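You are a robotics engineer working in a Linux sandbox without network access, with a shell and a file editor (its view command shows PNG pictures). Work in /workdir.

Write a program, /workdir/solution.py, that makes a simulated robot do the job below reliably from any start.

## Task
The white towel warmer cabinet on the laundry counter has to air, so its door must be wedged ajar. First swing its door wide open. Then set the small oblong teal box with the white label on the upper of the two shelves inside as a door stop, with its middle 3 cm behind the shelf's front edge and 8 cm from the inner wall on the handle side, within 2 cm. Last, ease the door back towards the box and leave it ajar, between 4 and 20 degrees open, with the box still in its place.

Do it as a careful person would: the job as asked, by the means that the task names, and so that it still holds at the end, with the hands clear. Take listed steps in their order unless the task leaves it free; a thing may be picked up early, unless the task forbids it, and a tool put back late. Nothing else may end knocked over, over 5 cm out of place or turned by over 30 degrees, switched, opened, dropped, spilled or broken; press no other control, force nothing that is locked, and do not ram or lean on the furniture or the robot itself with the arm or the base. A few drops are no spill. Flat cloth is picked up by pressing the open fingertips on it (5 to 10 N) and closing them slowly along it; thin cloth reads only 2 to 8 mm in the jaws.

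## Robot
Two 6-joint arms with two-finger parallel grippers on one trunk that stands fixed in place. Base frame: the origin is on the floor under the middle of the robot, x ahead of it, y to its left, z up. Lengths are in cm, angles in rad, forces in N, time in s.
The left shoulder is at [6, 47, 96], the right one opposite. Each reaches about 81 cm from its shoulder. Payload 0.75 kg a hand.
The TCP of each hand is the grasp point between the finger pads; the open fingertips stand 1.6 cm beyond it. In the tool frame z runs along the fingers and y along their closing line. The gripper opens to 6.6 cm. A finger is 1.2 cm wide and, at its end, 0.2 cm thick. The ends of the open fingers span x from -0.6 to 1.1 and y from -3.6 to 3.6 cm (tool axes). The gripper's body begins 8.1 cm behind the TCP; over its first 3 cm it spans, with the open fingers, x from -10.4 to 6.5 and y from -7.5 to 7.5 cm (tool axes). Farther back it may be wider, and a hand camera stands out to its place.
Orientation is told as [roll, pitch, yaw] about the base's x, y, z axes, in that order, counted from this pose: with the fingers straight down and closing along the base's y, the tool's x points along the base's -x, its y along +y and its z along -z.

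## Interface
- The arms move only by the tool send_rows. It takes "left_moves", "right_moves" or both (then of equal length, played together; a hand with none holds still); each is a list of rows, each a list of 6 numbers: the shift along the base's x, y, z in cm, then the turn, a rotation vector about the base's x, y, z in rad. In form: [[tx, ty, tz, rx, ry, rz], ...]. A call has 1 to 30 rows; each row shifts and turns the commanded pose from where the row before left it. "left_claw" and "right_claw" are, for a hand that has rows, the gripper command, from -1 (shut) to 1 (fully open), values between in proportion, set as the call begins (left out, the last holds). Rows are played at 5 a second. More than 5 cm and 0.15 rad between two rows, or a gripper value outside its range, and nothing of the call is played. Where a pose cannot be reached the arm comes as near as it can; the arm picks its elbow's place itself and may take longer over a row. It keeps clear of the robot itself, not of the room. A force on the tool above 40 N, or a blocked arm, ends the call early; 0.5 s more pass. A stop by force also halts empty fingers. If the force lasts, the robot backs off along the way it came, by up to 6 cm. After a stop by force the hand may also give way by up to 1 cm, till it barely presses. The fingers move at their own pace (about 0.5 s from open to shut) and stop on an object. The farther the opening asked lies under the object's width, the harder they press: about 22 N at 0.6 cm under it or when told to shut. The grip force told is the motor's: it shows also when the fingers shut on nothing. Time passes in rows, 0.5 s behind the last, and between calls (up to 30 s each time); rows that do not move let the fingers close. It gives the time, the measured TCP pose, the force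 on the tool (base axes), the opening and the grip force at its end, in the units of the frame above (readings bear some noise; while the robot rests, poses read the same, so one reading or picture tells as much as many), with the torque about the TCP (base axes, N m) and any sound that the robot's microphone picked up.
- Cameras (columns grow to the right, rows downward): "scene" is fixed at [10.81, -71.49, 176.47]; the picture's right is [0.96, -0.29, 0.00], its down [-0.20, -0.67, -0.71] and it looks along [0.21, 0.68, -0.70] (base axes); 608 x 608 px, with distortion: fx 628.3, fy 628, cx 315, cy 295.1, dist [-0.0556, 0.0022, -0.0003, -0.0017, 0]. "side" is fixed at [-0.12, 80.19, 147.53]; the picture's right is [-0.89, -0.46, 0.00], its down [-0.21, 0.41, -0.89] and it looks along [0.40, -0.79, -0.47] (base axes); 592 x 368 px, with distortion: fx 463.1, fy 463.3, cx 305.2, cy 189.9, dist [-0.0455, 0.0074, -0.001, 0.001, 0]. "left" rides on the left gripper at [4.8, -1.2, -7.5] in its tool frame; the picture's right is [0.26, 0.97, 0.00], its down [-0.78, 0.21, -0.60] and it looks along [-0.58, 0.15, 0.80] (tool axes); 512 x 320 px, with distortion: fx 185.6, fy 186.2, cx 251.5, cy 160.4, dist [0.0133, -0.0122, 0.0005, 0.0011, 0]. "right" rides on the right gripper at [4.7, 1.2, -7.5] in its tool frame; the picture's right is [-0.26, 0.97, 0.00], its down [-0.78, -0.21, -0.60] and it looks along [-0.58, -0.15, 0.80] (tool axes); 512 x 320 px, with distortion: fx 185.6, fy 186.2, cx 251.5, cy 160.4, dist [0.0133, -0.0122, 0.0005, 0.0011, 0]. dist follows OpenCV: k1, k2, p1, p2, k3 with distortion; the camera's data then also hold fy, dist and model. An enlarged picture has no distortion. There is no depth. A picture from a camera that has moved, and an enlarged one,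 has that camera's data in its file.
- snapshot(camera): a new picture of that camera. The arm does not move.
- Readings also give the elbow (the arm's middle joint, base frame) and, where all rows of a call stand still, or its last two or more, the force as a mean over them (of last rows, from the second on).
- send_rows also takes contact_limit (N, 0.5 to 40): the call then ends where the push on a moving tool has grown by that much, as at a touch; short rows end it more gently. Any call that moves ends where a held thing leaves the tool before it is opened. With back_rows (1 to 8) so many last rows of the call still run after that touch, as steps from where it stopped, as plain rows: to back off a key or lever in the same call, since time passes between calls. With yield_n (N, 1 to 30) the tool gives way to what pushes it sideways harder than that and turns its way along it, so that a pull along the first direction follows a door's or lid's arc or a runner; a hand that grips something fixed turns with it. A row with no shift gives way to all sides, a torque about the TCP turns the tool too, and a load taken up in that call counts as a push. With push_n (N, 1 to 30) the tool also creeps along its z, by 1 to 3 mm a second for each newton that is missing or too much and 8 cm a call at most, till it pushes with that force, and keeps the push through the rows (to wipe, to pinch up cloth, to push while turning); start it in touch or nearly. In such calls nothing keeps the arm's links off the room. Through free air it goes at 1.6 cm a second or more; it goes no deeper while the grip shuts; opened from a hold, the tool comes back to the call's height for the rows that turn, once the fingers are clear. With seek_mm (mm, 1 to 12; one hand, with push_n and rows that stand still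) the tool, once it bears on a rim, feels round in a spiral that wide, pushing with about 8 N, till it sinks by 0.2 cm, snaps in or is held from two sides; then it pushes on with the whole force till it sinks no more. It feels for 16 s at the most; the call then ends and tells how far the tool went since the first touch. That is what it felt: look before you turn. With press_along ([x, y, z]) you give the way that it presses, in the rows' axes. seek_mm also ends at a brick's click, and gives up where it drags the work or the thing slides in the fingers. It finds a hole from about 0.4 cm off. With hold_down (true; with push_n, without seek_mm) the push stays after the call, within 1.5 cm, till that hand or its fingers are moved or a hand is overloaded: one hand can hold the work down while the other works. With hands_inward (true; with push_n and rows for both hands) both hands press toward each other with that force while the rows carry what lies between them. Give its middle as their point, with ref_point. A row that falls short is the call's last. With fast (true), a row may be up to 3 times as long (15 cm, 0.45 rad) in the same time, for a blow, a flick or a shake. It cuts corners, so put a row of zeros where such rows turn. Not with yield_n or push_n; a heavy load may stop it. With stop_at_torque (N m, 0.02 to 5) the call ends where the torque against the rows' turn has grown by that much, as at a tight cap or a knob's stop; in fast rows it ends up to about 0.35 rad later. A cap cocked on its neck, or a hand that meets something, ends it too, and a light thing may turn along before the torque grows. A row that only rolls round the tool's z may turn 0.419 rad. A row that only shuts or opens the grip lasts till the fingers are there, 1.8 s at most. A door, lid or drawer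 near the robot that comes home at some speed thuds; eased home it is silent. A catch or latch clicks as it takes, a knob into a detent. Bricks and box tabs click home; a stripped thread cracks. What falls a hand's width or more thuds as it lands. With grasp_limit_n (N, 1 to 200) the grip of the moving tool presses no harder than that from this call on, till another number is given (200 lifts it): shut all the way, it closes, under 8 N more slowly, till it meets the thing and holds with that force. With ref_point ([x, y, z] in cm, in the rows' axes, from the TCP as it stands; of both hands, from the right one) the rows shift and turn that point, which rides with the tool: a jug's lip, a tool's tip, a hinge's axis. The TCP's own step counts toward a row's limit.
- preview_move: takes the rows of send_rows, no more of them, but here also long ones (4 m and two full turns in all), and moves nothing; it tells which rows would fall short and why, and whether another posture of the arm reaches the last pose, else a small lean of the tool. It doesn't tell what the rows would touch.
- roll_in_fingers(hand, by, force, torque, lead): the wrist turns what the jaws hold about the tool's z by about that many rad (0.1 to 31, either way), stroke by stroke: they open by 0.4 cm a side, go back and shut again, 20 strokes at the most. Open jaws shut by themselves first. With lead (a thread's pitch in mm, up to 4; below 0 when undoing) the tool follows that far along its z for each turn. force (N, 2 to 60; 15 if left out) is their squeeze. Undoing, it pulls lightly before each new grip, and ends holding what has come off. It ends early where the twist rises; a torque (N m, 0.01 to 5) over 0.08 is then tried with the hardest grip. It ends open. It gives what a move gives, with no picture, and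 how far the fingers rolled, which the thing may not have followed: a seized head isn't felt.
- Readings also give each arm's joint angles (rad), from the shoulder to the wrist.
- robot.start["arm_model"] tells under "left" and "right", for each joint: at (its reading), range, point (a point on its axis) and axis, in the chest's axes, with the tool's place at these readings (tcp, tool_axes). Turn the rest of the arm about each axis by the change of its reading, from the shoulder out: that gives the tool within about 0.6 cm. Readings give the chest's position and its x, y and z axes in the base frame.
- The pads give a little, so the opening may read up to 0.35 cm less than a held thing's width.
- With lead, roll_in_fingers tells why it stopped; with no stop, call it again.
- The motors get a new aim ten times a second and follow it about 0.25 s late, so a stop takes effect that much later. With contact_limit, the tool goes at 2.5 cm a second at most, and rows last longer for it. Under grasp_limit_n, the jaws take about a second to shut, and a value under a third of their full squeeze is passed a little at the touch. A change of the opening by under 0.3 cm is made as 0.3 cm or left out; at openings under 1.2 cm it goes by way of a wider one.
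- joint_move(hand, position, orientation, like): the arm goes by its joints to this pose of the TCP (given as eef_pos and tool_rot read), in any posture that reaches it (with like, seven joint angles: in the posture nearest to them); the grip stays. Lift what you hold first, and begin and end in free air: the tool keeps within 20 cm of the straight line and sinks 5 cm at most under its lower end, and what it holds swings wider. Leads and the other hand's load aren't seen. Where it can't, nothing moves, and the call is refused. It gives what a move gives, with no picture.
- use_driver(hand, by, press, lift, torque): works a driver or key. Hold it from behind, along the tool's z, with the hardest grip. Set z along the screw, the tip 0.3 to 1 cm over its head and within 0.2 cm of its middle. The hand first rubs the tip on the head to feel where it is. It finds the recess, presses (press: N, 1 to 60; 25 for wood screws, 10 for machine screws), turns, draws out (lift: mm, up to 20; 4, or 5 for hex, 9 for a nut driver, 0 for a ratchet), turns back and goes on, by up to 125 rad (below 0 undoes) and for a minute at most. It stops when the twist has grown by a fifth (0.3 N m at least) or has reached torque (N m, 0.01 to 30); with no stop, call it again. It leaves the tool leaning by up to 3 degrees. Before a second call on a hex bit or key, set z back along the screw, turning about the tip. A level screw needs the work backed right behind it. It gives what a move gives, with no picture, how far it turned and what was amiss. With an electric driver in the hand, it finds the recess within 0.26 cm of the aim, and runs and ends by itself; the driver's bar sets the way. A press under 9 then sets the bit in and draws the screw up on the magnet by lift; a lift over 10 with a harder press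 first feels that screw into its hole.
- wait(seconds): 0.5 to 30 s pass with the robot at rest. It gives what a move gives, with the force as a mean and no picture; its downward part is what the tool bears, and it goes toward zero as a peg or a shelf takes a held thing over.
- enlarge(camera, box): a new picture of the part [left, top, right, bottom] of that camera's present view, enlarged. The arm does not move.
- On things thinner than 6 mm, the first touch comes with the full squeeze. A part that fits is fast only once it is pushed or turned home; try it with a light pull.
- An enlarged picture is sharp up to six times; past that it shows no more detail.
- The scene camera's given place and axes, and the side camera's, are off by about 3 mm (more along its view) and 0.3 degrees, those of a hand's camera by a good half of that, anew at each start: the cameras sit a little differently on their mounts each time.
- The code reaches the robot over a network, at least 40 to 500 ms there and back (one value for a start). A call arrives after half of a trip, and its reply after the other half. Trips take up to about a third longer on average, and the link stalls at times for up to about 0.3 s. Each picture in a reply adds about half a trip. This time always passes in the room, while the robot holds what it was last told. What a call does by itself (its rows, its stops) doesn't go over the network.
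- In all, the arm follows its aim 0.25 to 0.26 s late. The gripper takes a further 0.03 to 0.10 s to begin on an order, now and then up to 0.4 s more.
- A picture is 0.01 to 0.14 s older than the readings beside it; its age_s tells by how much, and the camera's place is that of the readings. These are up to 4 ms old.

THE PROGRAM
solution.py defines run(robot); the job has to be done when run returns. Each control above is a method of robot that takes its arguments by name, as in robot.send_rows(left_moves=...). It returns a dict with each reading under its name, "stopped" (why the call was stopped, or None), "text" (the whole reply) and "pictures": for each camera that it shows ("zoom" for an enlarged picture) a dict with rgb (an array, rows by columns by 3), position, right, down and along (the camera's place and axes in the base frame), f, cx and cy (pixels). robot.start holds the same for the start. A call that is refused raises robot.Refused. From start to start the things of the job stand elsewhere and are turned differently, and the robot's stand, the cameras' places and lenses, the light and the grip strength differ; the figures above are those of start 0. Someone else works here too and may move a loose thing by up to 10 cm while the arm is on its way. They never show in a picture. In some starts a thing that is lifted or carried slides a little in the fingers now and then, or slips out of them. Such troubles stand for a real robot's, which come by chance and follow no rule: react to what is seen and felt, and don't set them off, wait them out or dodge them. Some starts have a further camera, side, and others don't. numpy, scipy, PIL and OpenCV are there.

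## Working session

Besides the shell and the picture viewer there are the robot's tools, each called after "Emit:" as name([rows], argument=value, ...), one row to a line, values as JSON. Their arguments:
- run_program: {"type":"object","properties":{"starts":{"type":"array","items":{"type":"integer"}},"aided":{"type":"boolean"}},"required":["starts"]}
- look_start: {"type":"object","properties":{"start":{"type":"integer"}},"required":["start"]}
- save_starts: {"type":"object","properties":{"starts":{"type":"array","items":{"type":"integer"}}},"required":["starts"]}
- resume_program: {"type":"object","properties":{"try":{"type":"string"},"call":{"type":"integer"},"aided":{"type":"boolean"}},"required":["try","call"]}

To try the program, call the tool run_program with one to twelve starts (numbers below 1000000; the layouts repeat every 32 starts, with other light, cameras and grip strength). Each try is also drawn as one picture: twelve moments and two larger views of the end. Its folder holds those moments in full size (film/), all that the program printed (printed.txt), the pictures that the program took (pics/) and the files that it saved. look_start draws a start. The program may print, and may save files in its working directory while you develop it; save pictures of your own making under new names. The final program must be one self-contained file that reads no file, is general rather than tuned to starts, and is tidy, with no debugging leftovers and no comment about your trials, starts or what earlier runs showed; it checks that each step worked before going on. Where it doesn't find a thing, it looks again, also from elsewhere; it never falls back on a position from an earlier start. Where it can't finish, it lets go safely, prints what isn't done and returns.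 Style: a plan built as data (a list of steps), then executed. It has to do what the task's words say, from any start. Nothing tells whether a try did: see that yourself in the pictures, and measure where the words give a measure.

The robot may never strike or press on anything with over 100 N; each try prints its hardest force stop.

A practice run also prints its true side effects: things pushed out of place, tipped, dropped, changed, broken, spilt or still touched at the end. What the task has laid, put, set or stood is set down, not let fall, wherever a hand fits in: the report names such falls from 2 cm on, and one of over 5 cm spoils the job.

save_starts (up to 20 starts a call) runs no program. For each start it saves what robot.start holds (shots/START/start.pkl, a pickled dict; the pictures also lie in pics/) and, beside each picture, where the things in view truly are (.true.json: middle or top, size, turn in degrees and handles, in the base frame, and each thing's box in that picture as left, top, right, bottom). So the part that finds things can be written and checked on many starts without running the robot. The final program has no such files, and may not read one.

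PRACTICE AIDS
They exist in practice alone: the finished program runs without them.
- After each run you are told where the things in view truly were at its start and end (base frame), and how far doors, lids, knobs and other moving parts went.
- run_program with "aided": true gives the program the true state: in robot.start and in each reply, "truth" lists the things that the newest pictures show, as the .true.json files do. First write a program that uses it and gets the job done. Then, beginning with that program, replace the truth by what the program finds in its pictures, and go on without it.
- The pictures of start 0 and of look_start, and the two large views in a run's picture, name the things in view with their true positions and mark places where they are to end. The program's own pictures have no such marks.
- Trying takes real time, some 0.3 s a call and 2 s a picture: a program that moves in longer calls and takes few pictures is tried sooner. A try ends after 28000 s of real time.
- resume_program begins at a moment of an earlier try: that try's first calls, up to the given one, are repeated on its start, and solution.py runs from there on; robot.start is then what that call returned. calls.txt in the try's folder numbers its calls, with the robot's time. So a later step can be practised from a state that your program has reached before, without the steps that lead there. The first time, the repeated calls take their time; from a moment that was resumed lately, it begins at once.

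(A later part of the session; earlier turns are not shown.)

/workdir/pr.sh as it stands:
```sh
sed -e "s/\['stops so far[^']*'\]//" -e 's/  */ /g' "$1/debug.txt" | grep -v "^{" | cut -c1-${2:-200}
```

Emit:
run_program(starts=[2028,2029,2030,2031,2032,2033,2034,2035,2036,2037], aided=true)

```text
start 2028: the program ran to its end; ended at 209 s after 96 calls; force stops 0; side effects: none; picture: runs/024_start2028/film.png
truly, at the start (base frame, cm): towel warmer door middle [61.3, -1.1, 100.9], turned to 0.0 degrees (shut 0.0, open 110.0); slide box middle [46.1, -25.2, 83.7], turned -90.0 degrees
truly, at the end (base frame, cm): towel warmer door middle [57.1, -1.0, 100.9], turned to 11.4 degrees (shut 0.0, open 110.0); slide box middle [66.6, -11.0, 103.5], turned -86.0 degrees; wrapped soap middle [60.0, -45.6, 82.4], turned 180.0 degrees; towel warmer switch middle [61.3, -16.0, 84.4], turned to -7.0 degrees (shut -7.0, open 7.0)
truly, parts that move: towel warmer door turns from 0 (shut) to 110 (open) degrees: 0 at the start, 0 to 96.7 on the way, 11.4 at the end; towel warmer switch turns from -7 (shut) to 7 (open) degrees: -7 at the start, -7 to -7 on the way, -7 at the end; cleaning top drawer slides from 0 (shut) to 360 (open) mm: 0 at the start, 0 to 0 on the way, 0 at the end

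start 2029: the program ran to its end; ended at 232 s after 95 calls; force stops 0; side effects: none; picture: runs/024_start2029/film.png
truly, at the start (base frame, cm): towel warmer door middle [61.3, -1.1, 100.9], turned to 0.0 degrees (shut 0.0, open 110.0); slide box middle [43.4, -28.6, 83.7], turned -90.0 degrees
truly, at the end (base frame, cm): towel warmer door middle [57.4, -1.0, 100.9], turned to 10.6 degrees (shut 0.0, open 110.0); slide box middle [67.0, -11.1, 103.5], turned -85.0 degrees; wrapped soap middle [61.2, -47.0, 82.4], turned 180.0 degrees; towel warmer switch middle [61.3, -16.0, 84.4], turned to -7.0 degrees (shut -7.0, open 7.0)
truly, parts that move: towel warmer door turns from 0 (shut) to 110 (open) degrees: 0 at the start, 0 to 95.7 on the way, 10.6 at the end; towel warmer switch turns from -7 (shut) to 7 (open) degrees: -7 at the start, -7 to -7 on the way, -7 at the end; cleaning top drawer slides from 0 (shut) to 360 (open) mm: 0 at the start, 0 to 0 on the way, 0 at the end

start 2030: the program ran to its end; ended at 243 s after 103 calls; force stops 0; side effects: none; picture: runs/024_start2030/film.png
truly, at the start (base frame, cm): towel warmer door middle [61.3, -1.1, 100.9], turned to 0.0 degrees (shut 0.0, open 110.0); slide box middle [44.2, -28.6, 83.7], turned -90.0 degrees
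truly, at the end (base frame, cm): towel warmer door middle [57.2, -1.0, 100.9], turned to 11.2 degrees (shut 0.0, open 110.0); slide box middle [67.1, -11.6, 103.5], turned -89.0 degrees; wrapped soap middle [60.0, -45.4, 82.4], turned 180.0 degrees; towel warmer switch middle [61.3, -16.0, 84.4], turned to -7.0 degrees (shut -7.0, open 7.0)
truly, parts that move: towel warmer door turns from 0 (shut) to 110 (open) degrees: 0 at the start, 0 to 96.5 on the way, 11.2 at the end; towel warmer switch turns from -7 (shut) to 7 (open) degrees: -7 at the start, -7 to -7 on the way, -7 at the end; cleaning top drawer slides from 0 (shut) to 360 (open) mm: 0 at the start, 0 to 0 on the way, 0 at the end; mending top drawer slides from 0 (shut) to 360 (open) mm: 0 at the start, 0 to 0 on the way, 0 at the end
did not work: pick up the box

start 2031: the program ran to its end; ended at 197 s after 98 calls; force stops 0; side effects: none; picture: runs/024_start2031/film.png
truly, at the start (base frame, cm): towel warmer door middle [61.3, -1.1, 100.9], turned to 0.0 degrees (shut 0.0, open 110.0); slide box middle [44.4, -27.8, 83.7], turned -90.0 degrees
truly, at the end (base frame, cm): towel warmer door middle [57.2, -1.0, 100.9], turned to 11.4 degrees (shut 0.0, open 110.0); slide box middle [66.7, -11.1, 103.5], turned -84.0 degrees; wrapped soap middle [60.0, -45.3, 82.4], turned -180.0 degrees; towel warmer switch middle [61.4, -16.0, 84.4], turned to -7.0 degrees (shut -7.0, open 7.0)
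truly, parts that move: towel warmer door turns from 0 (shut) to 110 (open) degrees: 0 at the start, 0 to 96.9 on the way, 11.4 at the end; towel warmer switch turns from -7 (shut) to 7 (open) degrees: -7 at the start, -7 to -7 on the way, -7 at the end; cleaning top drawer slides from 0 (shut) to 360 (open) mm: 0 at the start, 0 to 0 on the way, 0 at the end

start 2032: the program ran to its end; ended at 211 s after 102 calls; force stops 0; side effects: none; picture: runs/024_start2032/film.png
truly, at the start (base frame, cm): towel warmer door middle [61.3, -1.1, 100.9], turned to 0.0 degrees (shut 0.0, open 110.0); slide box middle [44.0, -27.3, 83.7], turned -90.0 degrees
truly, at the end (base frame, cm): towel warmer door middle [57.3, -1.0, 100.9], turned to 11.0 degrees (shut 0.0, open 110.0); slide box middle [66.9, -11.2, 103.5], turned -85.0 degrees; wrapped soap middle [60.0, -48.8, 82.4], turned -180.0 degrees; towel warmer switch middle [61.4, -16.0, 84.4], turned to -7.0 degrees (shut -7.0, open 7.0)
truly, parts that move: towel warmer door turns from 0 (shut) to 110 (open) degrees: 0 at the start, 0 to 95.8 on the way, 11 at the end; towel warmer switch turns from -7 (shut) to 7 (open) degrees: -7 at the start, -7 to -7 on the way, -7 at the end; cleaning top drawer slides from 0 (shut) to 360 (open) mm: 0 at the start, 0 to 0 on the way, 0 at the end

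start 2033: the program ran to its end; ended at 272 s after 143 calls; force stops 1, the hardest at 40 N; side effects: none; picture: runs/024_start2033/film.png
truly, at the start (base frame, cm): towel warmer door middle [66.3, -6.1, 100.9], turned to 0.0 degrees (shut 0.0, open 110.0); slide box middle [48.1, -31.7, 83.7], turned -90.0 degrees
truly, at the end (base frame, cm): towel warmer door middle [62.3, -6.0, 100.9], turned to 11.0 degrees (shut 0.0, open 110.0); slide box middle [71.9, -16.4, 103.5], turned -87.0 degrees; wrapped soap middle [65.0, -50.0, 82.4], turned -180.0 degrees; towel warmer switch middle [66.4, -21.0, 84.4], turned to -7.0 degrees (shut -7.0, open 7.0)
truly, parts that move: towel warmer door turns from 0 (shut) to 110 (open) degrees: 0 at the start, 0 to 96.2 on the way, 11 at the end; towel warmer switch turns from -7 (shut) to 7 (open) degrees: -7 at the start, -7 to -7 on the way, -7 at the end; cleaning top drawer slides from 0 (shut) to 360 (open) mm: 0 at the start, 0 to 0 on the way, 0 at the end
did not work: pick up the box
did not work: set the box on the upper shelf

start 2034: the program ran to its end; ended at 215 s after 94 calls; force stops 0; side effects: none; picture: runs/024_start2034/film.png
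truly, at the start (base frame, cm): towel warmer door middle [61.3, -1.1, 100.9], turned to 0.0 degrees (shut 0.0, open 110.0); slide box middle [44.4, -28.4, 83.7], turned -90.0 degrees
truly, at the end (base frame, cm): towel warmer door middle [57.3, -1.0, 100.9], turned to 11.1 degrees (shut 0.0, open 110.0); slide box middle [66.9, -11.3, 103.5], turned -85.0 degrees; wrapped soap middle [61.4, -47.0, 82.4], turned 180.0 degrees; towel warmer switch middle [61.3, -16.0, 84.4], turned to -7.0 degrees (shut -7.0, open 7.0)
truly, parts that move: towel warmer door turns from 0 (shut) to 110 (open) degrees: 0 at the start, 0 to 96.5 on the way, 11.1 at the end; towel warmer switch turns from -7 (shut) to 7 (open) degrees: -7 at the start, -7 to -7 on the way, -7 at the end; cleaning top drawer slides from 0 (shut) to 360 (open) mm: 0 at the start, 0 to 0 on the way, 0 at the end

start 2035: the program ran to its end; ended at 230 s after 95 calls; force stops 0; side effects: none; picture: runs/024_start2035/film.png
truly, at the start (base frame, cm): towel warmer door middle [61.3, -1.1, 100.9], turned to 0.0 degrees (shut 0.0, open 110.0); slide box middle [44.2, -27.8, 83.7], turned -90.0 degrees
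truly, at the end (base frame, cm): towel warmer door middle [57.4, -1.0, 100.9], turned to 10.8 degrees (shut 0.0, open 110.0); slide box middle [67.0, -11.8, 103.5], turned -87.0 degrees; wrapped soap middle [61.8, -47.0, 82.4], turned 180.0 degrees; towel warmer switch middle [61.3, -16.0, 84.4], turned to -7.0 degrees (shut -7.0, open 7.0); dish cloth middle [77.1, -1.3, 115.1], its own corners [[67.7, 8.6, 115.1], [67.1, -10.1, 115.1], [85.9, -10.8, 115.2], [86.5, 7.9, 115.2]], 100% lying open
truly, parts that move: towel warmer door turns from 0 (shut) to 110 (open) degrees: 0 at the start, 0 to 96.6 on the way, 10.8 at the end; towel warmer switch turns from -7 (shut) to 7 (open) degrees: -7 at the start, -7 to -7 on the way, -7 at the end; cleaning top drawer slides from 0 (shut) to 360 (open) mm: 0 at the start, 0 to 0 on the way, 0 at the end

start 2036: the program ran to its end; ended at 210 s after 97 calls; force stops 0; side effects: none; picture: runs/024_start2036/film.png
truly, at the start (base frame, cm): towel warmer door middle [61.3, -1.1, 100.9], turned to 0.0 degrees (shut 0.0, open 110.0); slide box middle [44.8, -26.6, 83.7], turned -90.0 degrees
truly, at the end (base frame, cm): towel warmer door middle [57.4, -1.0, 100.9], turned to 10.7 degrees (shut 0.0, open 110.0); slide box middle [66.8, -11.2, 103.5], turned -85.0 degrees; wrapped soap middle [61.9, -47.0, 82.4], turned 180.0 degrees; towel warmer switch middle [61.3, -16.0, 84.4], turned to -7.0 degrees (shut -7.0, open 7.0)
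truly, parts that move: towel warmer door turns from 0 (shut) to 110 (open) degrees: 0 at the start, 0 to 96.1 on the way, 10.7 at the end; towel warmer switch turns from -7 (shut) to 7 (open) degrees: -7 at the start, -7 to -7 on the way, -7 at the end; cleaning top drawer slides from 0 (shut) to 360 (open) mm: 0 at the start, 0 to 0 on the way, 0 at the end

start 2037: the program ran to its end; ended at 200 s after 96 calls; force stops 0; side effects: none; picture: runs/024_start2037/film.png
truly, at the start (base frame, cm): towel warmer door middle [66.3, -6.1, 100.9], turned to 0.0 degrees (shut 0.0, open 110.0); slide box middle [49.4, -31.5, 83.7], turned -90.0 degrees
truly, at the end (base frame, cm): towel warmer door middle [62.1, -6.0, 100.9], turned to 11.7 degrees (shut 0.0, open 110.0); slide box middle [71.7, -16.0, 103.5], turned -85.0 degrees; wrapped soap middle [65.0, -53.4, 82.4], turned -180.0 degrees; towel warmer switch middle [66.4, -21.0, 84.4], turned to -7.0 degrees (shut -7.0, open 7.0)
truly, parts that move: towel warmer door turns from 0 (shut) to 110 (open) degrees: 0 at the start, 0 to 96.2 on the way, 11.7 at the end; towel warmer switch turns from -7 (shut) to 7 (open) degrees: -7 at the start, -7 to -7 on the way, -7 at the end; cleaning top drawer slides from 0 (shut) to 360 (open) mm: 0 at the start, 0 to 0 on the way, 0 at the end
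```

Emit:
run_program(starts=[2038,2039,2040,2041,2042,2043,2044,2045,2046,2047], aided=true)

```text
start 2038: the program ran to its end; ended at 266 s after 150 calls; force stops 1, the hardest at 40 N; side effects: none; picture: runs/025_start2038/film.png
truly, at the start (base frame, cm): towel warmer door middle [61.3, 23.9, 100.9], turned to 0.0 degrees (shut 0.0, open 110.0); slide box middle [45.7, -2.8, 83.7], turned -90.0 degrees
truly, at the end (base frame, cm): towel warmer door middle [57.7, 24.0, 100.9], turned to 10.0 degrees (shut 0.0, open 110.0); slide box middle [66.9, 14.1, 103.5], turned -90.0 degrees; top towel warmer shelf top [75.8, 24.0, 100.8], turned -90.0 degrees; dish cloth middle [77.1, 23.8, 115.1], its own corners [[67.7, 33.7, 115.1], [67.1, 14.9, 115.1], [86.0, 14.3, 115.2], [86.5, 33.0, 115.2]], 100% lying open
truly, parts that move: towel warmer door turns from 0 (shut) to 110 (open) degrees: 0 at the start, 0 to 100.6 on the way, 10 at the end; towel warmer switch turns from -7 (shut) to 7 (open) degrees: -7 at the start, -7 to -7 on the way, -7 at the end; cleaning top drawer slides from 0 (shut) to 360 (open) mm: 0 at the start, 0 to 0 on the way, 0 at the end
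did not work: set the box on the upper shelf
did not work: set the box on the upper shelf
did not work: set the box on the upper shelf

start 2039: the program ran to its end; ended at 204 s after 105 calls; force stops 0; side effects: none; picture: runs/025_start2039/film.png
truly, at the start (base frame, cm): towel warmer door middle [61.3, -1.1, 100.9], turned to 0.0 degrees (shut 0.0, open 110.0); slide box middle [44.1, -28.7, 83.7], turned -90.0 degrees
truly, at the end (base frame, cm): towel warmer door middle [57.4, -1.0, 100.9], turned to 10.8 degrees (shut 0.0, open 110.0); slide box middle [66.9, -11.2, 103.5], turned -84.0 degrees; top towel warmer shelf top [75.8, -1.0, 100.8], turned -90.0 degrees; wrapped soap middle [60.0, -45.4, 82.4], turned -180.0 degrees; towel warmer switch middle [61.4, -16.0, 84.4], turned to -7.0 degrees (shut -7.0, open 7.0)
truly, parts that move: towel warmer door turns from 0 (shut) to 110 (open) degrees: 0 at the start, 0 to 96.5 on the way, 10.8 at the end; towel warmer switch turns from -7 (shut) to 7 (open) degrees: -7 at the start, -7 to -7 on the way, -7 at the end; cleaning top drawer slides from 0 (shut) to 360 (open) mm: 0 at the start, 0 to 0 on the way, 0 at the end
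did not work: pick up the box

start 2040: the program ran to its end; ended at 240 s after 99 calls; force stops 0; side effects: none; picture: runs/025_start2040/film.png
truly, at the start (base frame, cm): towel warmer door middle [61.3, -1.1, 100.9], turned to 0.0 degrees (shut 0.0, open 110.0); slide box middle [46.2, -27.0, 83.7], turned -90.0 degrees
truly, at the end (base frame, cm): towel warmer door middle [57.3, -1.0, 100.9], turned to 11.0 degrees (shut 0.0, open 110.0); slide box middle [66.6, -11.0, 103.5], turned -91.0 degrees; wrapped soap middle [58.6, -47.0, 82.4], turned 180.0 degrees; towel warmer switch middle [61.3, -16.0, 84.4], turned to -7.0 degrees (shut -7.0, open 7.0)
truly, parts that move: towel warmer door turns from 0 (shut) to 110 (open) degrees: 0 at the start, 0 to 96.3 on the way, 11 at the end; towel warmer switch turns from -7 (shut) to 7 (open) degrees: -7 at the start, -7 to -7 on the way, -7 at the end; cleaning top drawer slides from 0 (shut) to 360 (open) mm: 0 at the start, 0 to 0 on the way, 0 at the end

start 2041: the program ran to its end; ended at 195 s after 97 calls; force stops 0; side effects: none; picture: runs/025_start2041/film.png
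truly, at the start (base frame, cm): towel warmer door middle [61.3, -1.1, 100.9], turned to 0.0 degrees (shut 0.0, open 110.0); slide box middle [45.0, -28.3, 83.7], turned -90.0 degrees
truly, at the end (base frame, cm): towel warmer door middle [57.3, -1.0, 100.9], turned to 10.9 degrees (shut 0.0, open 110.0); slide box middle [67.0, -11.3, 103.5], turned -85.0 degrees; wrapped soap middle [60.0, -48.3, 82.4], turned 180.0 degrees; towel warmer switch middle [61.3, -16.0, 84.4], turned to -7.0 degrees (shut -7.0, open 7.0)
truly, parts that move: towel warmer door turns from 0 (shut) to 110 (open) degrees: 0 at the start, 0 to 95.9 on the way, 10.9 at the end; towel warmer switch turns from -7 (shut) to 7 (open) degrees: -7 at the start, -7 to -7 on the way, -7 at the end; cleaning top drawer slides from 0 (shut) to 360 (open) mm: 0 at the start, 0 to 0 on the way, 0 at the end

start 2042: the program ran to its end; ended at 192 s after 97 calls; force stops 0; side effects: none; picture: runs/025_start2042/film.png
truly, at the start (base frame, cm): towel warmer door middle [61.3, -1.1, 100.9], turned to 0.0 degrees (shut 0.0, open 110.0); slide box middle [43.2, -25.0, 83.7], turned -90.0 degrees
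truly, at the end (base frame, cm): towel warmer door middle [57.3, -1.0, 100.9], turned to 11.1 degrees (shut 0.0, open 110.0); slide box middle [66.9, -11.1, 103.5], turned -91.0 degrees; wrapped soap middle [58.7, -47.0, 82.4], turned 180.0 degrees; towel warmer switch middle [61.3, -16.0, 84.4], turned to -7.0 degrees (shut -7.0, open 7.0)
truly, parts that move: towel warmer door turns from 0 (shut) to 110 (open) degrees: 0 at the start, 0 to 96.8 on the way, 11.1 at the end; towel warmer switch turns from -7 (shut) to 7 (open) degrees: -7 at the start, -7 to -7 on the way, -7 at the end; cleaning top drawer slides from 0 (shut) to 360 (open) mm: 0 at the start, 0 to 0 on the way, 0 at the end

start 2043: the program ran to its end; ended at 198 s after 98 calls; force stops 0; side effects: none; picture: runs/025_start2043/film.png
truly, at the start (base frame, cm): towel warmer door middle [61.3, -1.1, 100.9], turned to 0.0 degrees (shut 0.0, open 110.0); slide box middle [46.7, -26.1, 83.7], turned -90.0 degrees
truly, at the end (base frame, cm): towel warmer door middle [57.1, -1.0, 100.9], turned to 11.5 degrees (shut 0.0, open 110.0); slide box middle [67.0, -11.2, 103.5], turned -90.0 degrees; wrapped soap middle [60.0, -45.2, 82.4], turned 180.0 degrees; towel warmer switch middle [61.3, -16.0, 84.4], turned to -7.0 degrees (shut -7.0, open 7.0)
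truly, parts that move: towel warmer door turns from 0 (shut) to 110 (open) degrees: 0 at the start, 0 to 96.6 on the way, 11.5 at the end; towel warmer switch turns from -7 (shut) to 7 (open) degrees: -7 at the start, -7 to -7 on the way, -7 at the end; cleaning top drawer slides from 0 (shut) to 360 (open) mm: 0 at the start, 0 to 0 on the way, 0 at the end

start 2044: the program ran to its end; ended at 227 s after 106 calls; force stops 0; side effects: none; picture: runs/025_start2044/film.png
truly, at the start (base frame, cm): towel warmer door middle [61.3, -1.1, 100.9], turned to 0.0 degrees (shut 0.0, open 110.0); slide box middle [46.6, -26.8, 83.7], turned -90.0 degrees
truly, at the end (base frame, cm): towel warmer door middle [57.3, -1.0, 100.9], turned to 11.0 degrees (shut 0.0, open 110.0); slide box middle [67.0, -11.2, 103.5], turned -85.0 degrees; top towel warmer shelf top [75.8, -1.0, 100.8], turned -90.0 degrees; wrapped soap middle [60.0, -48.9, 82.4], turned 180.0 degrees; towel warmer switch middle [61.3, -16.0, 84.4], turned to -7.0 degrees (shut -7.0, open 7.0)
truly, parts that move: towel warmer door turns from 0 (shut) to 110 (open) degrees: 0 at the start, 0 to 97.2 on the way, 11 at the end; towel warmer switch turns from -7 (shut) to 7 (open) degrees: -7 at the start, -7 to -7 on the way, -7 at the end; cleaning top drawer slides from 0 (shut) to 360 (open) mm: 0 at the start, 0 to 0 on the way, 0 at the end
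did not work: pick up the box

start 2045: the program ran to its end; ended at 223 s after 95 calls; force stops 0; side effects: none; picture: runs/025_start2045/film.png
truly, at the start (base frame, cm): towel warmer door middle [61.3, 23.9, 100.9], turned to 0.0 degrees (shut 0.0, open 110.0); slide box middle [43.6, -0.5, 83.7], turned -90.0 degrees
truly, at the end (base frame, cm): towel warmer door middle [57.2, 24.0, 100.9], turned to 11.4 degrees (shut 0.0, open 110.0); slide box middle [66.7, 14.1, 103.5], turned -90.0 degrees; top towel warmer shelf top [75.8, 24.0, 100.8], turned -90.0 degrees; dish cloth middle [77.1, 23.8, 115.1], its own corners [[67.7, 33.7, 115.1], [67.1, 14.9, 115.1], [86.0, 14.3, 115.2], [86.5, 33.0, 115.2]], 100% lying open
truly, parts that move: towel warmer door turns from 0 (shut) to 110 (open) degrees: 0 at the start, 0 to 96.6 on the way, 11.4 at the end; towel warmer switch turns from -7 (shut) to 7 (open) degrees: -7 at the start, -7 to -7 on the way, -7 at the end; cleaning top drawer slides from 0 (shut) to 360 (open) mm: 0 at the start, 0 to 0 on the way, 0 at the end
did not work: pick up the box

start 2046: the program ran to its end; ended at 198 s after 96 calls; force stops 0; side effects: none; picture: runs/025_start2046/film.png
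truly, at the start (base frame, cm): towel warmer door middle [61.3, -1.1, 100.9], turned to 0.0 degrees (shut 0.0, open 110.0); slide box middle [43.5, -29.0, 83.7], turned -90.0 degrees
truly, at the end (base frame, cm): towel warmer door middle [57.2, -1.0, 100.9], turned to 11.4 degrees (shut 0.0, open 110.0); slide box middle [66.8, -11.0, 103.5], turned -88.0 degrees; top towel warmer shelf top [75.8, -1.0, 100.8], turned -90.0 degrees; wrapped soap middle [60.0, -47.0, 82.4], turned -180.0 degrees; towel warmer switch middle [61.4, -16.0, 84.4], turned to -7.0 degrees (shut -7.0, open 7.0)
truly, parts that move: towel warmer door turns from 0 (shut) to 110 (open) degrees: 0 at the start, 0 to 96.8 on the way, 11.4 at the end; towel warmer switch turns from -7 (shut) to 7 (open) degrees: -7 at the start, -7 to -7 on the way, -7 at the end; cleaning top drawer slides from 0 (shut) to 360 (open) mm: 0 at the start, 0 to 0 on the way, 0 at the end

start 2047: the program ran to its end; ended at 163 s after 85 calls; force stops 0; side effects: none; picture: runs/025_start2047/film.png
truly, at the start (base frame, cm): towel warmer door middle [61.3, 23.9, 100.9], turned to 0.0 degrees (shut 0.0, open 110.0); slide box middle [43.2, -2.6, 83.7], turned -90.0 degrees
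truly, at the end (base frame, cm): towel warmer door middle [57.3, 24.0, 100.9], turned to 11.2 degrees (shut 0.0, open 110.0); slide box middle [66.7, 13.7, 103.5], turned -90.0 degrees; top towel warmer shelf top [75.8, 24.0, 100.8], turned -90.0 degrees; dish cloth middle [77.1, 23.8, 115.1], its own corners [[67.7, 33.7, 115.1], [67.1, 14.9, 115.1], [86.0, 14.3, 115.2], [86.5, 33.0, 115.2]], 100% lying open
truly, parts that move: towel warmer door turns from 0 (shut) to 110 (open) degrees: 0 at the start, 0 to 97.4 on the way, 11.2 at the end; towel warmer switch turns from -7 (shut) to 7 (open) degrees: -7 at the start, -7 to -7 on the way, -7 at the end; cleaning top drawer slides from 0 (shut) to 360 (open) mm: 0 at the start, 0 to 0 on the way, 0 at the end
```

```bash
cd /workdir; sh pr.sh runs/025_start2038 210 | sed -n '/done: swing the door/,/done: check the box/p'
```

```text
done: swing the door wide open
 #30 t60 l 18 [ 45. 15.1 109. ] F [-9 12 -4] w 0.0 18.0 [ 0.9 0.1 1.5 -0.8 1.1 1.3] 
 #31 t63 l 6 [ 45.2 14.9 109.1] F [-3 4 1] w 6.56 0.1 [ 0.9 0.2 1.5 -0.8 1. 1.3] 
 look #32 [0.07 0.22 0.16] [-0. -0. -0.] merit 119
 door #34 100.5 lead 52 expected 98.0 true 100.6
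done: look into the open cabinet
 door #36 100.5 lead 49 expected 100.5 true 100.6
 search box #36 (array([45.71, -2.55, 83.76]), -1, 0) merit 177 ([45.7, -2.8, 83.7], -90.0, 0)
done: find the box
 plan pick 2.3 left [-3. -0. -0.2] dip 30
 #37 t72 l 12 [31.5 -1.3 90.7] F [-2 17 3] w 6.56 0.0 [ 1.4 0.7 1.4 -1.1 1.2 2. ] 
 look #38 [0.17 0.6 0.04] [0.1 0.8 0.2] merit 116
 box #38 [46.65 -3. 83.97] yaw -0.7 pitch -0.2 merit 69 traced 0.98 ([45.7, -2.8, 83.7], -90.0, 0)
 #39 t75 l 6 [36.1 -2.6 88.4] F [-6 17 4] w 6.56 0.1 [ 1.3 0.8 1.3 -1.2 1.1 2. ] 
 look #40 [-0.31 0.47 0.14] [-0.1 0.8 0. ] merit 104
 box #40 [46.65 -2.87 84.03] yaw -1.5 pitch -0.3 merit 63 traced 0.99 ([45.7, -2.8, 83.7], -90.0, 0)
 #41 t78 l 4 [39.1 -2.3 87.1] F [-7 17 4] w 6.56 0.0 [ 1.3 0.8 1.3 -1.2 1.1 2. ] 
 look #42 [-0.21 0.07 -0.22] [-0.1 -0.2 0.3] merit 85
 box #42 [46.36 -2.74 83.99] yaw -1.0 pitch -0.2 merit 41 traced 1.00 ([45.7, -2.8, 83.7], -90.0, 0)
 #43 t81 l 6 [41.5 -2.4 85.5] F [-7 17 5] w 6.56 0.0 [ 1.2 0.9 1.2 -1.2 1.1 2. ] 
 #44 t83 l 6 [44.3 -2.2 84. ] F [-9 18 6] w 6.56 0.1 [ 1.2 0.9 1.1 -1.3 1. 1.9] 
 #45 t85 l 6 [44.4 -2.4 83.9] F [-7 17 6] w 5.54 25.9 [ 1.2 1. 1.1 -1.3 1. 1.9] 
 held #46 [-2.6 0. -0.31] dip 30.0 -> [46.05 -2.77 83.99] yaw -1.2 pitch -0.2 merit 24 ([45.8, -2.8, 83.8], -90.0, 0)
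 #47 t86 l 4 [44.4 -2. 85.2] F [ 5 -13 -10] w 5.54 26.0 [ 1.2 0.9 1.1 -1.2 1. 1.9] 
 held #48 [-2.64 0. -0.39] dip 30.8 -> [46.12 -2.46 85.35] yaw -1.3 pitch -0.5 merit 49 ([45.7, -2.5, 85.0], -91.0, 2)
done: pick up the box
 #49 t91 l 14 [ 50.2 9.1 100.9] F [ 3 -3 0] w 0.0 20.1 [ 1. 0.4 1.4 -1.1 0.9 1.6] ['stopped in row 11 (left hand): the held thing left the tool; the commanded pose is now the measured one']
did not work: set the box on the upper shelf
 door #52 100.5 lead 60 expected 100.5 true 100.6
 search box #52 (array([46.38, 1.83, 83.59]), -10, 0) merit 185 ([46.3, 1.7, 83.7], -99.0, 0)
done: find the box
 plan pick 2.1 left [-3.6 -0. -0.2] dip 35
 #53 t96 l 6 [ 50.2 9.1 100.9] F [-3 5 -1] w 6.56 0.0 [ 1. 0.4 1.4 -1.1 0.9 1.6] 
 #54 t99 l 9 [32.7 4.5 92.1] F [ 2 -5 2] w 6.56 0.1 [ 1.3 0.4 1.8 -1.2 0.9 2. ] 
 look #55 [-0.12 0.01 0.16] [-0.1 0.3 0.5] merit 82
 box #55 [47.05 1.54 83.73] yaw -10.7 pitch 0.2 merit 80 traced 1.00 ([46.3, 1.7, 83.7], -99.0, 0)
 #56 t102 l 6 [37. 4. 88.9] F [-5 12 4] w 6.56 0.0 [ 1.2 0.5 1.7 -1.3 0.9 2. ] 
 look #57 [-0.23 0.1 0. ] [0. 0. 0.3] merit 69
 box #57 [47.01 1.63 83.82] yaw -10.2 pitch -0.0 merit 72 traced 1.00 ([46.3, 1.7, 83.7], -99.0, 0)
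 #58 t104 l 4 [39.9 3.2 87. ] F [-6 12 5] w 6.56 0.0 [ 1.2 0.6 1.7 -1.4 0.8 2. ] 
 look #59 [-0.21 0.08 0.06] [0.2 0.1 0.2] merit 62
 box #59 [47.03 1.7 83.79] yaw -10.4 pitch -0.0 merit 57 traced 1.00 ([46.3, 1.7, 83.7], -99.0, 0)
 #60 t108 l 5 [42.2 2.9 85.5] F [-7 13 4] w 6.56 0.0 [ 1.1 0.7 1.6 -1.4 0.8 2. ] 
 #61 t109 l 5 [44.6 2.5 83.9] F [-8 12 5] w 6.56 0.2 [ 1.1 0.7 1.5 -1.4 0.7 2. ] 
 #62 t111 l 6 [44.8 2.4 83.8] F [-5 9 5] w 5.54 26.1 [ 1.1 0.7 1.5 -1.4 0.7 2. ] 
 held #63 [-3.19 -0. -0.35] dip 35.0 -> [46.67 1.61 83.98] yaw -10.4 pitch -0.0 merit 22 ([46.4, 1.6, 83.8], -100.0, 0)
 #64 t113 l 4 [44.5 2.7 85.2] F [ 2 -3 -10] w 5.54 26.3 [ 1.1 0.7 1.5 -1.3 0.8 1.9] 
 held #65 [-3.23 -0. -0.35] dip 32.5 -> [46.6 1.86 85.16] yaw -10.6 pitch 4.0 merit 59 ([46.2, 1.8, 84.9], -100.0, 5)
done: pick up the box
 #66 t118 l 13 [ 52. 13.8 105.5] F [ 1 -1 -9] w 5.54 26.2 [ 0.9 0.3 1.5 -1. 0.9 1.4] 
 held #67 [-4.99 -0. -1.01] dip 32.9 -> [ 56.22 13.15 106.5 ] yaw -0.4 pitch -0.4 merit 28 ([53.6, 13.0, 102.3], -91.0, 1)
 #68 t120 l 3 [ 50. 14.8 105.6] F [ 13 -14 0] w 5.54 25.8 [ 0.9 0.3 1.6 -1. 0.9 1.5] 
 #69 t121 l 1 [ 49.6 14.7 105.2] F [ 12 -14 1] w 5.54 26.4 [ 0.9 0.3 1.6 -1. 0.9 1.5] 
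 #70 t124 l 14 [ 61.8 14.1 108.6] F [-18 9 7] w 5.58 26.2 [ 0.7 0.5 1. -0.8 0.8 1.1] 
 held #71 [-4.88 0. -1.28] dip 33.8 -> [ 65.98 13.22 110.29] yaw -2.1 pitch -4.4 merit 24 ([61.1, 13.4, 105.4], -92.0, 51)
 #72 t129 l 13 [ 52.5 15.3 101.4] F [ 14 -13 -2] w 5.54 26.1 [ 0.8 0.4 1.5 -1. 0.9 1.4] 
 held #73 [-4.33 -0. -1.52] dip 33.5 -> [ 56.23 14.83 102.77] yaw 1.2 pitch 2.3 merit 19 ([51.3, 14.7, 98.1], -89.0, 58)
 #74 t133 l 12 [43.6 1.8 90.8] F [-5 16 17] w 5.54 25.8 [ 1.2 0.7 1.4 -1.3 1. 1.9] 
 #75 t134 l 3 [43.8 0.8 90.7] F [ 5 -10 0] w 5.58 25.9 [ 1.2 0.7 1.4 -1.3 1. 2. ] ['stopped in row 3 (left hand): the force on the tool passed its limit at 40 N (the readings are from after the stop); the comma
 held #76 [-4.19 0. -5.18] dip 24.5 -> [47.39 0.48 95.36] yaw -1.5 pitch 5.0 merit 27 ([42.8, 0.2, 87.0], -91.0, 52)
 #77 t138 l 30 [44.1 0.5 90.7] F [-1 3 -1] w 5.58 26.2 [ 1.2 0.7 1.4 -1.3 1. 2. ] ["stopped in row 5 (left hand): the force on the tool changed by as much as was asked; the commanded pose now lies on the row's 
 #78 t140 l 6 [44.1 0.5 90.6] F [ 1 -3 0] w 6.56 0.0 [ 1.2 0.7 1.4 -1.3 1. 2. ] 
 #79 t143 l 10 [36.1 0.7 93.7] F [ 6 -17 -6] w 6.56 0.0 [ 1.3 0.6 1.5 -1.3 1.1 2. ] 
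did not work: set the box on the upper shelf
 door #81 100.5 lead 68 expected 100.5 true 100.6
 search box #81 (array([40.84, 0.36, 83.74]), -3, -1) merit 221 ([40.9, 0.0, 83.7], -92.0, 0)
done: find the box
 plan pick 2.3 left [-3. -0. -0.2] dip 30
 #82 t148 l 4 [26.8 1.3 91.4] F [ 2 -16 -5] w 6.56 0.0 [ 1.5 0.6 1.6 -1.2 1.2 2.1] 
 look #83 [ 0.26 0. -0.02] [-0.2 -0.2 -0. ] merit 111
 box #83 [41.56 0.32 83.82] yaw -2.9 pitch 0.4 merit 71 traced 0.96 ([40.9, 0.0, 83.7], -92.0, 0)
 #84 t151 l 6 [31.2 1.1 89.8] F [-4 10 4] w 6.56 0.1 [ 1.4 0.6 1.6 -1.2 1.1 2.1] 
 look #85 [0.07 0.13 0.13] [0. 0.4 0.4] merit 101
 box #85 [41.48 0.07 84.01] yaw -2.9 pitch -0.0 merit 75 traced 0.98 ([40.9, 0.0, 83.7], -92.0, 0)
 #86 t154 l 5 [34. 0.6 87. ] F [-5 14 4] w 6.56 0.1 [ 1.3 0.7 1.5 -1.3 1.1 2.1] 
 look #87 [-0.14 0.12 0.13] [ 0. 0.4 -0. ] merit 83
 box #87 [41.68 0.27 84. ] yaw -2.9 pitch -0.0 merit 42 traced 1.00 ([40.9, 0.0, 83.7], -92.0, 0)
 #88 t157 l 6 [36.9 0.8 85.5] F [-6 14 6] w 6.56 0.2 [ 1.3 0.7 1.5 -1.3 1. 2.1] 
 #89 t159 l 6 [39.7 0.5 83.8] F [-6 14 6] w 6.56 0.0 [ 1.2 0.8 1.5 -1.4 1. 2.1] 
 #90 t161 l 6 [39.8 0.4 83.8] F [-4 11 4] w 5.54 26.0 [ 1.2 0.8 1.5 -1.4 1. 2.1] 
 held #91 [-2.58 -0. -0.54] dip 30.1 -> [41.35 0.19 84.21] yaw -3.0 pitch -0.0 merit 24 ([40.9, 0.0, 83.8], -93.0, 0)
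 #92 t162 l 4 [39.7 0.6 85.6] F [ 5 -14 -10] w 5.54 26.1 [ 1.2 0.8 1.5 -1.3 1. 2.1] 
 held #93 [-2.58 0. -0.54] dip 30.3 -> [41.25 0.31 85.98] yaw -3.2 pitch 0.6 merit 59 ([40.9, 0.1, 85.6], -93.0, 2)
done: pick up the box
 #94 t166 l 14 [44.1 5. 93. ] F [ 1 -1 0] w 0.0 19.3 [ 1.1 0.6 1.5 -1.3 1. 1.9] ['stopped in row 5 (left hand): the held thing left the tool; the commanded pose is now the measured one']
did not work: set the box on the upper shelf
 door #97 100.5 lead 65 expected 100.5 true 100.6
 search box #97 (array([43.21, 2.45, 83.73]), 2, -1) merit 185 ([43.2, 2.2, 83.7], -87.0, 0)
done: find the box
 plan pick 2.3 left [-3. -0. -0.2] dip 30
 #98 t172 l 6 [44.1 5. 93. ] F [ 0 -1 0] w 6.56 0.1 [ 1.1 0.6 1.5 -1.3 1. 1.9] 
 #99 t174 l 7 [29.4 1.6 91.8] F [ 1 -2 3] w 6.56 0.1 [ 1.4 0.6 1.6 -1.2 1.3 2.1] 
 look #100 [-0.06 -0.14 0.1 ] [-0.3 -0. 0. ] merit 114
 box #100 [43.87 2.55 83.81] yaw 2.9 pitch 0.3 merit 75 traced 0.98 ([43.2, 2.2, 83.7], -87.0, 0)
 #101 t177 l 6 [33.4 2.5 88.1] F [-5 14 4] w 6.56 0.2 [ 1.4 0.7 1.5 -1.2 1.2 2.1] 
 look #102 [-0.03 0.02 0.21] [-0.4 0.3 0. ] merit 109
 box #102 [44.01 2.38 84.05] yaw 2.3 pitch 0.1 merit 59 traced 0.99 ([43.2, 2.2, 83.7], -87.0, 0)
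 #103 t179 l 4 [36.5 2.2 87. ] F [-5 14 4] w 6.56 0.1 [ 1.3 0.7 1.5 -1.2 1.1 2.1] 
 look #104 [-0.12 0.13 0.22] [0. 0.5 0.1] merit 94
 box #104 [43.96 2.36 84.07] yaw 2.4 pitch 0.1 merit 43 traced 1.00 ([43.2, 2.2, 83.7], -87.0, 0)
 #105 t182 l 6 [39.1 2.3 85.4] F [-6 14 5] w 6.56 0.1 [ 1.2 0.8 1.5 -1.3 1.1 2.1] 
 #106 t184 l 6 [42. 2.6 83.9] F [-8 14 6] w 6.56 0.0 [ 1.2 0.8 1.4 -1.3 1. 2.1] 
 #107 t186 l 6 [42.1 2.4 84. ] F [-6 12 7] w 5.54 26.2 [ 1.2 0.8 1.4 -1.3 1. 2.1] 
 held #108 [-2.52 0. -0.36] dip 28.9 -> [43.58 2.3 84.14] yaw 2.3 pitch 1.1 merit 23 ([43.3, 2.2, 83.8], -87.0, 0)
 #109 t188 l 4 [42. 2.7 85.4] F [ 4 -6 -10] w 5.54 25.7 [ 1.2 0.8 1.4 -1.3 1.1 2. ] 
 held #110 [-2.54 0. -0.4 ] dip 28.7 -> [43.57 2.53 85.64] yaw 2.2 pitch 2.2 merit 56 ([43.2, 2.4, 85.2], -87.0, 2)
done: pick up the box
 #111 t192 l 13 [ 52.6 14. 105.3] F [ 1 -3 -8] w 5.54 25.9 [ 0.9 0.3 1.5 -1.1 0.9 1.5] 
 held #112 [-2.54 0. -0.25] dip 26.1 -> [ 54.4 13.41 105.45] yaw -0.3 pitch 4.0 merit 49 ([53.9, 13.3, 105.4], -90.0, 3)
 #113 t195 l 2 [ 52.5 14.6 106.2] F [ 14 -16 0] w 5.54 25.8 [ 0.9 0.3 1.5 -1.2 0.8 1.6] 
 #114 t196 l 1 [ 52.3 14.8 105.7] F [ 13 -14 -2] w 5.54 26.1 [ 0.9 0.3 1.6 -1.2 0.8 1.6] 
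 #115 t199 l 14 [ 64.8 14.8 106.6] F [-18 15 -5] w 5.54 26.0 [ 0.7 0.6 1. -1. 0.8 1.2] 
 held #116 [-2.61 0. 0.07] dip 21.4 -> [ 66.79 13.95 106.46] yaw -1.3 pitch 3.9 merit 49 ([66.2, 14.1, 106.4], -91.0, 3)
 #117 t201 l 2 [ 65.7 15.1 106.4] F [ 2 -3 5] w 5.54 26.0 [ 0.7 0.6 1. -1.1 0.7 1.3] 
 #118 t202 l 1 [ 65.5 14.8 105.9] F [-2 3 2] w 5.54 26.4 [ 0.7 0.6 1.1 -1.1 0.7 1.4] 
 #119 t203 l 2 [ 65.4 14.7 104.3] F [ 3 -2 5] w 5.54 25.8 [ 0.7 0.6 1.1 -1.2 0.7 1.4] 
 held #120 [-2.63 -0. 0.13] dip 20.4 -> [ 67.35 13.92 104.19] yaw -0.6 pitch 0.9 merit 47 ([66.8, 14.1, 104.1], -90.0, 1)
 #121 t206 l 1 [ 65.5 14.8 103.8] F [ 6 -6 8] w 5.54 26.3 [ 0.7 0.6 1.1 -1.3 0.7 1.5] 
 #122 t208 l 6 [ 65.5 14.7 103.4] F [ 3 -1 4] w 6.6 0.1 [ 0.7 0.6 1.1 -1.3 0.7 1.5] 
 #123 t210 l 9 [ 57.5 14.5 104.7] F [ 15 -14 -2] w 6.6 0.0 [ 0.8 0.4 1.4 -1.3 0.8 1.6] 
done: set the box on the upper shelf
done: have the door wide open
 #124 t212 l 6 [ 44.9 14.5 109.9] F [ 4 -4 -6] w 6.6 0.1 [ 1. 0.2 1.5 -0.9 1.1 1.3] 
 look #125 [ 0.41 -0.13 -0.03] [ 0.5 -0.7 -0.1] merit 118
 box #125 [ 66.93 14.04 103.14] yaw -0.8 pitch 2.4 merit 63 traced 0.97 ([66.9, 14.1, 103.5], -90.0, 0)
done: check the box's place
```

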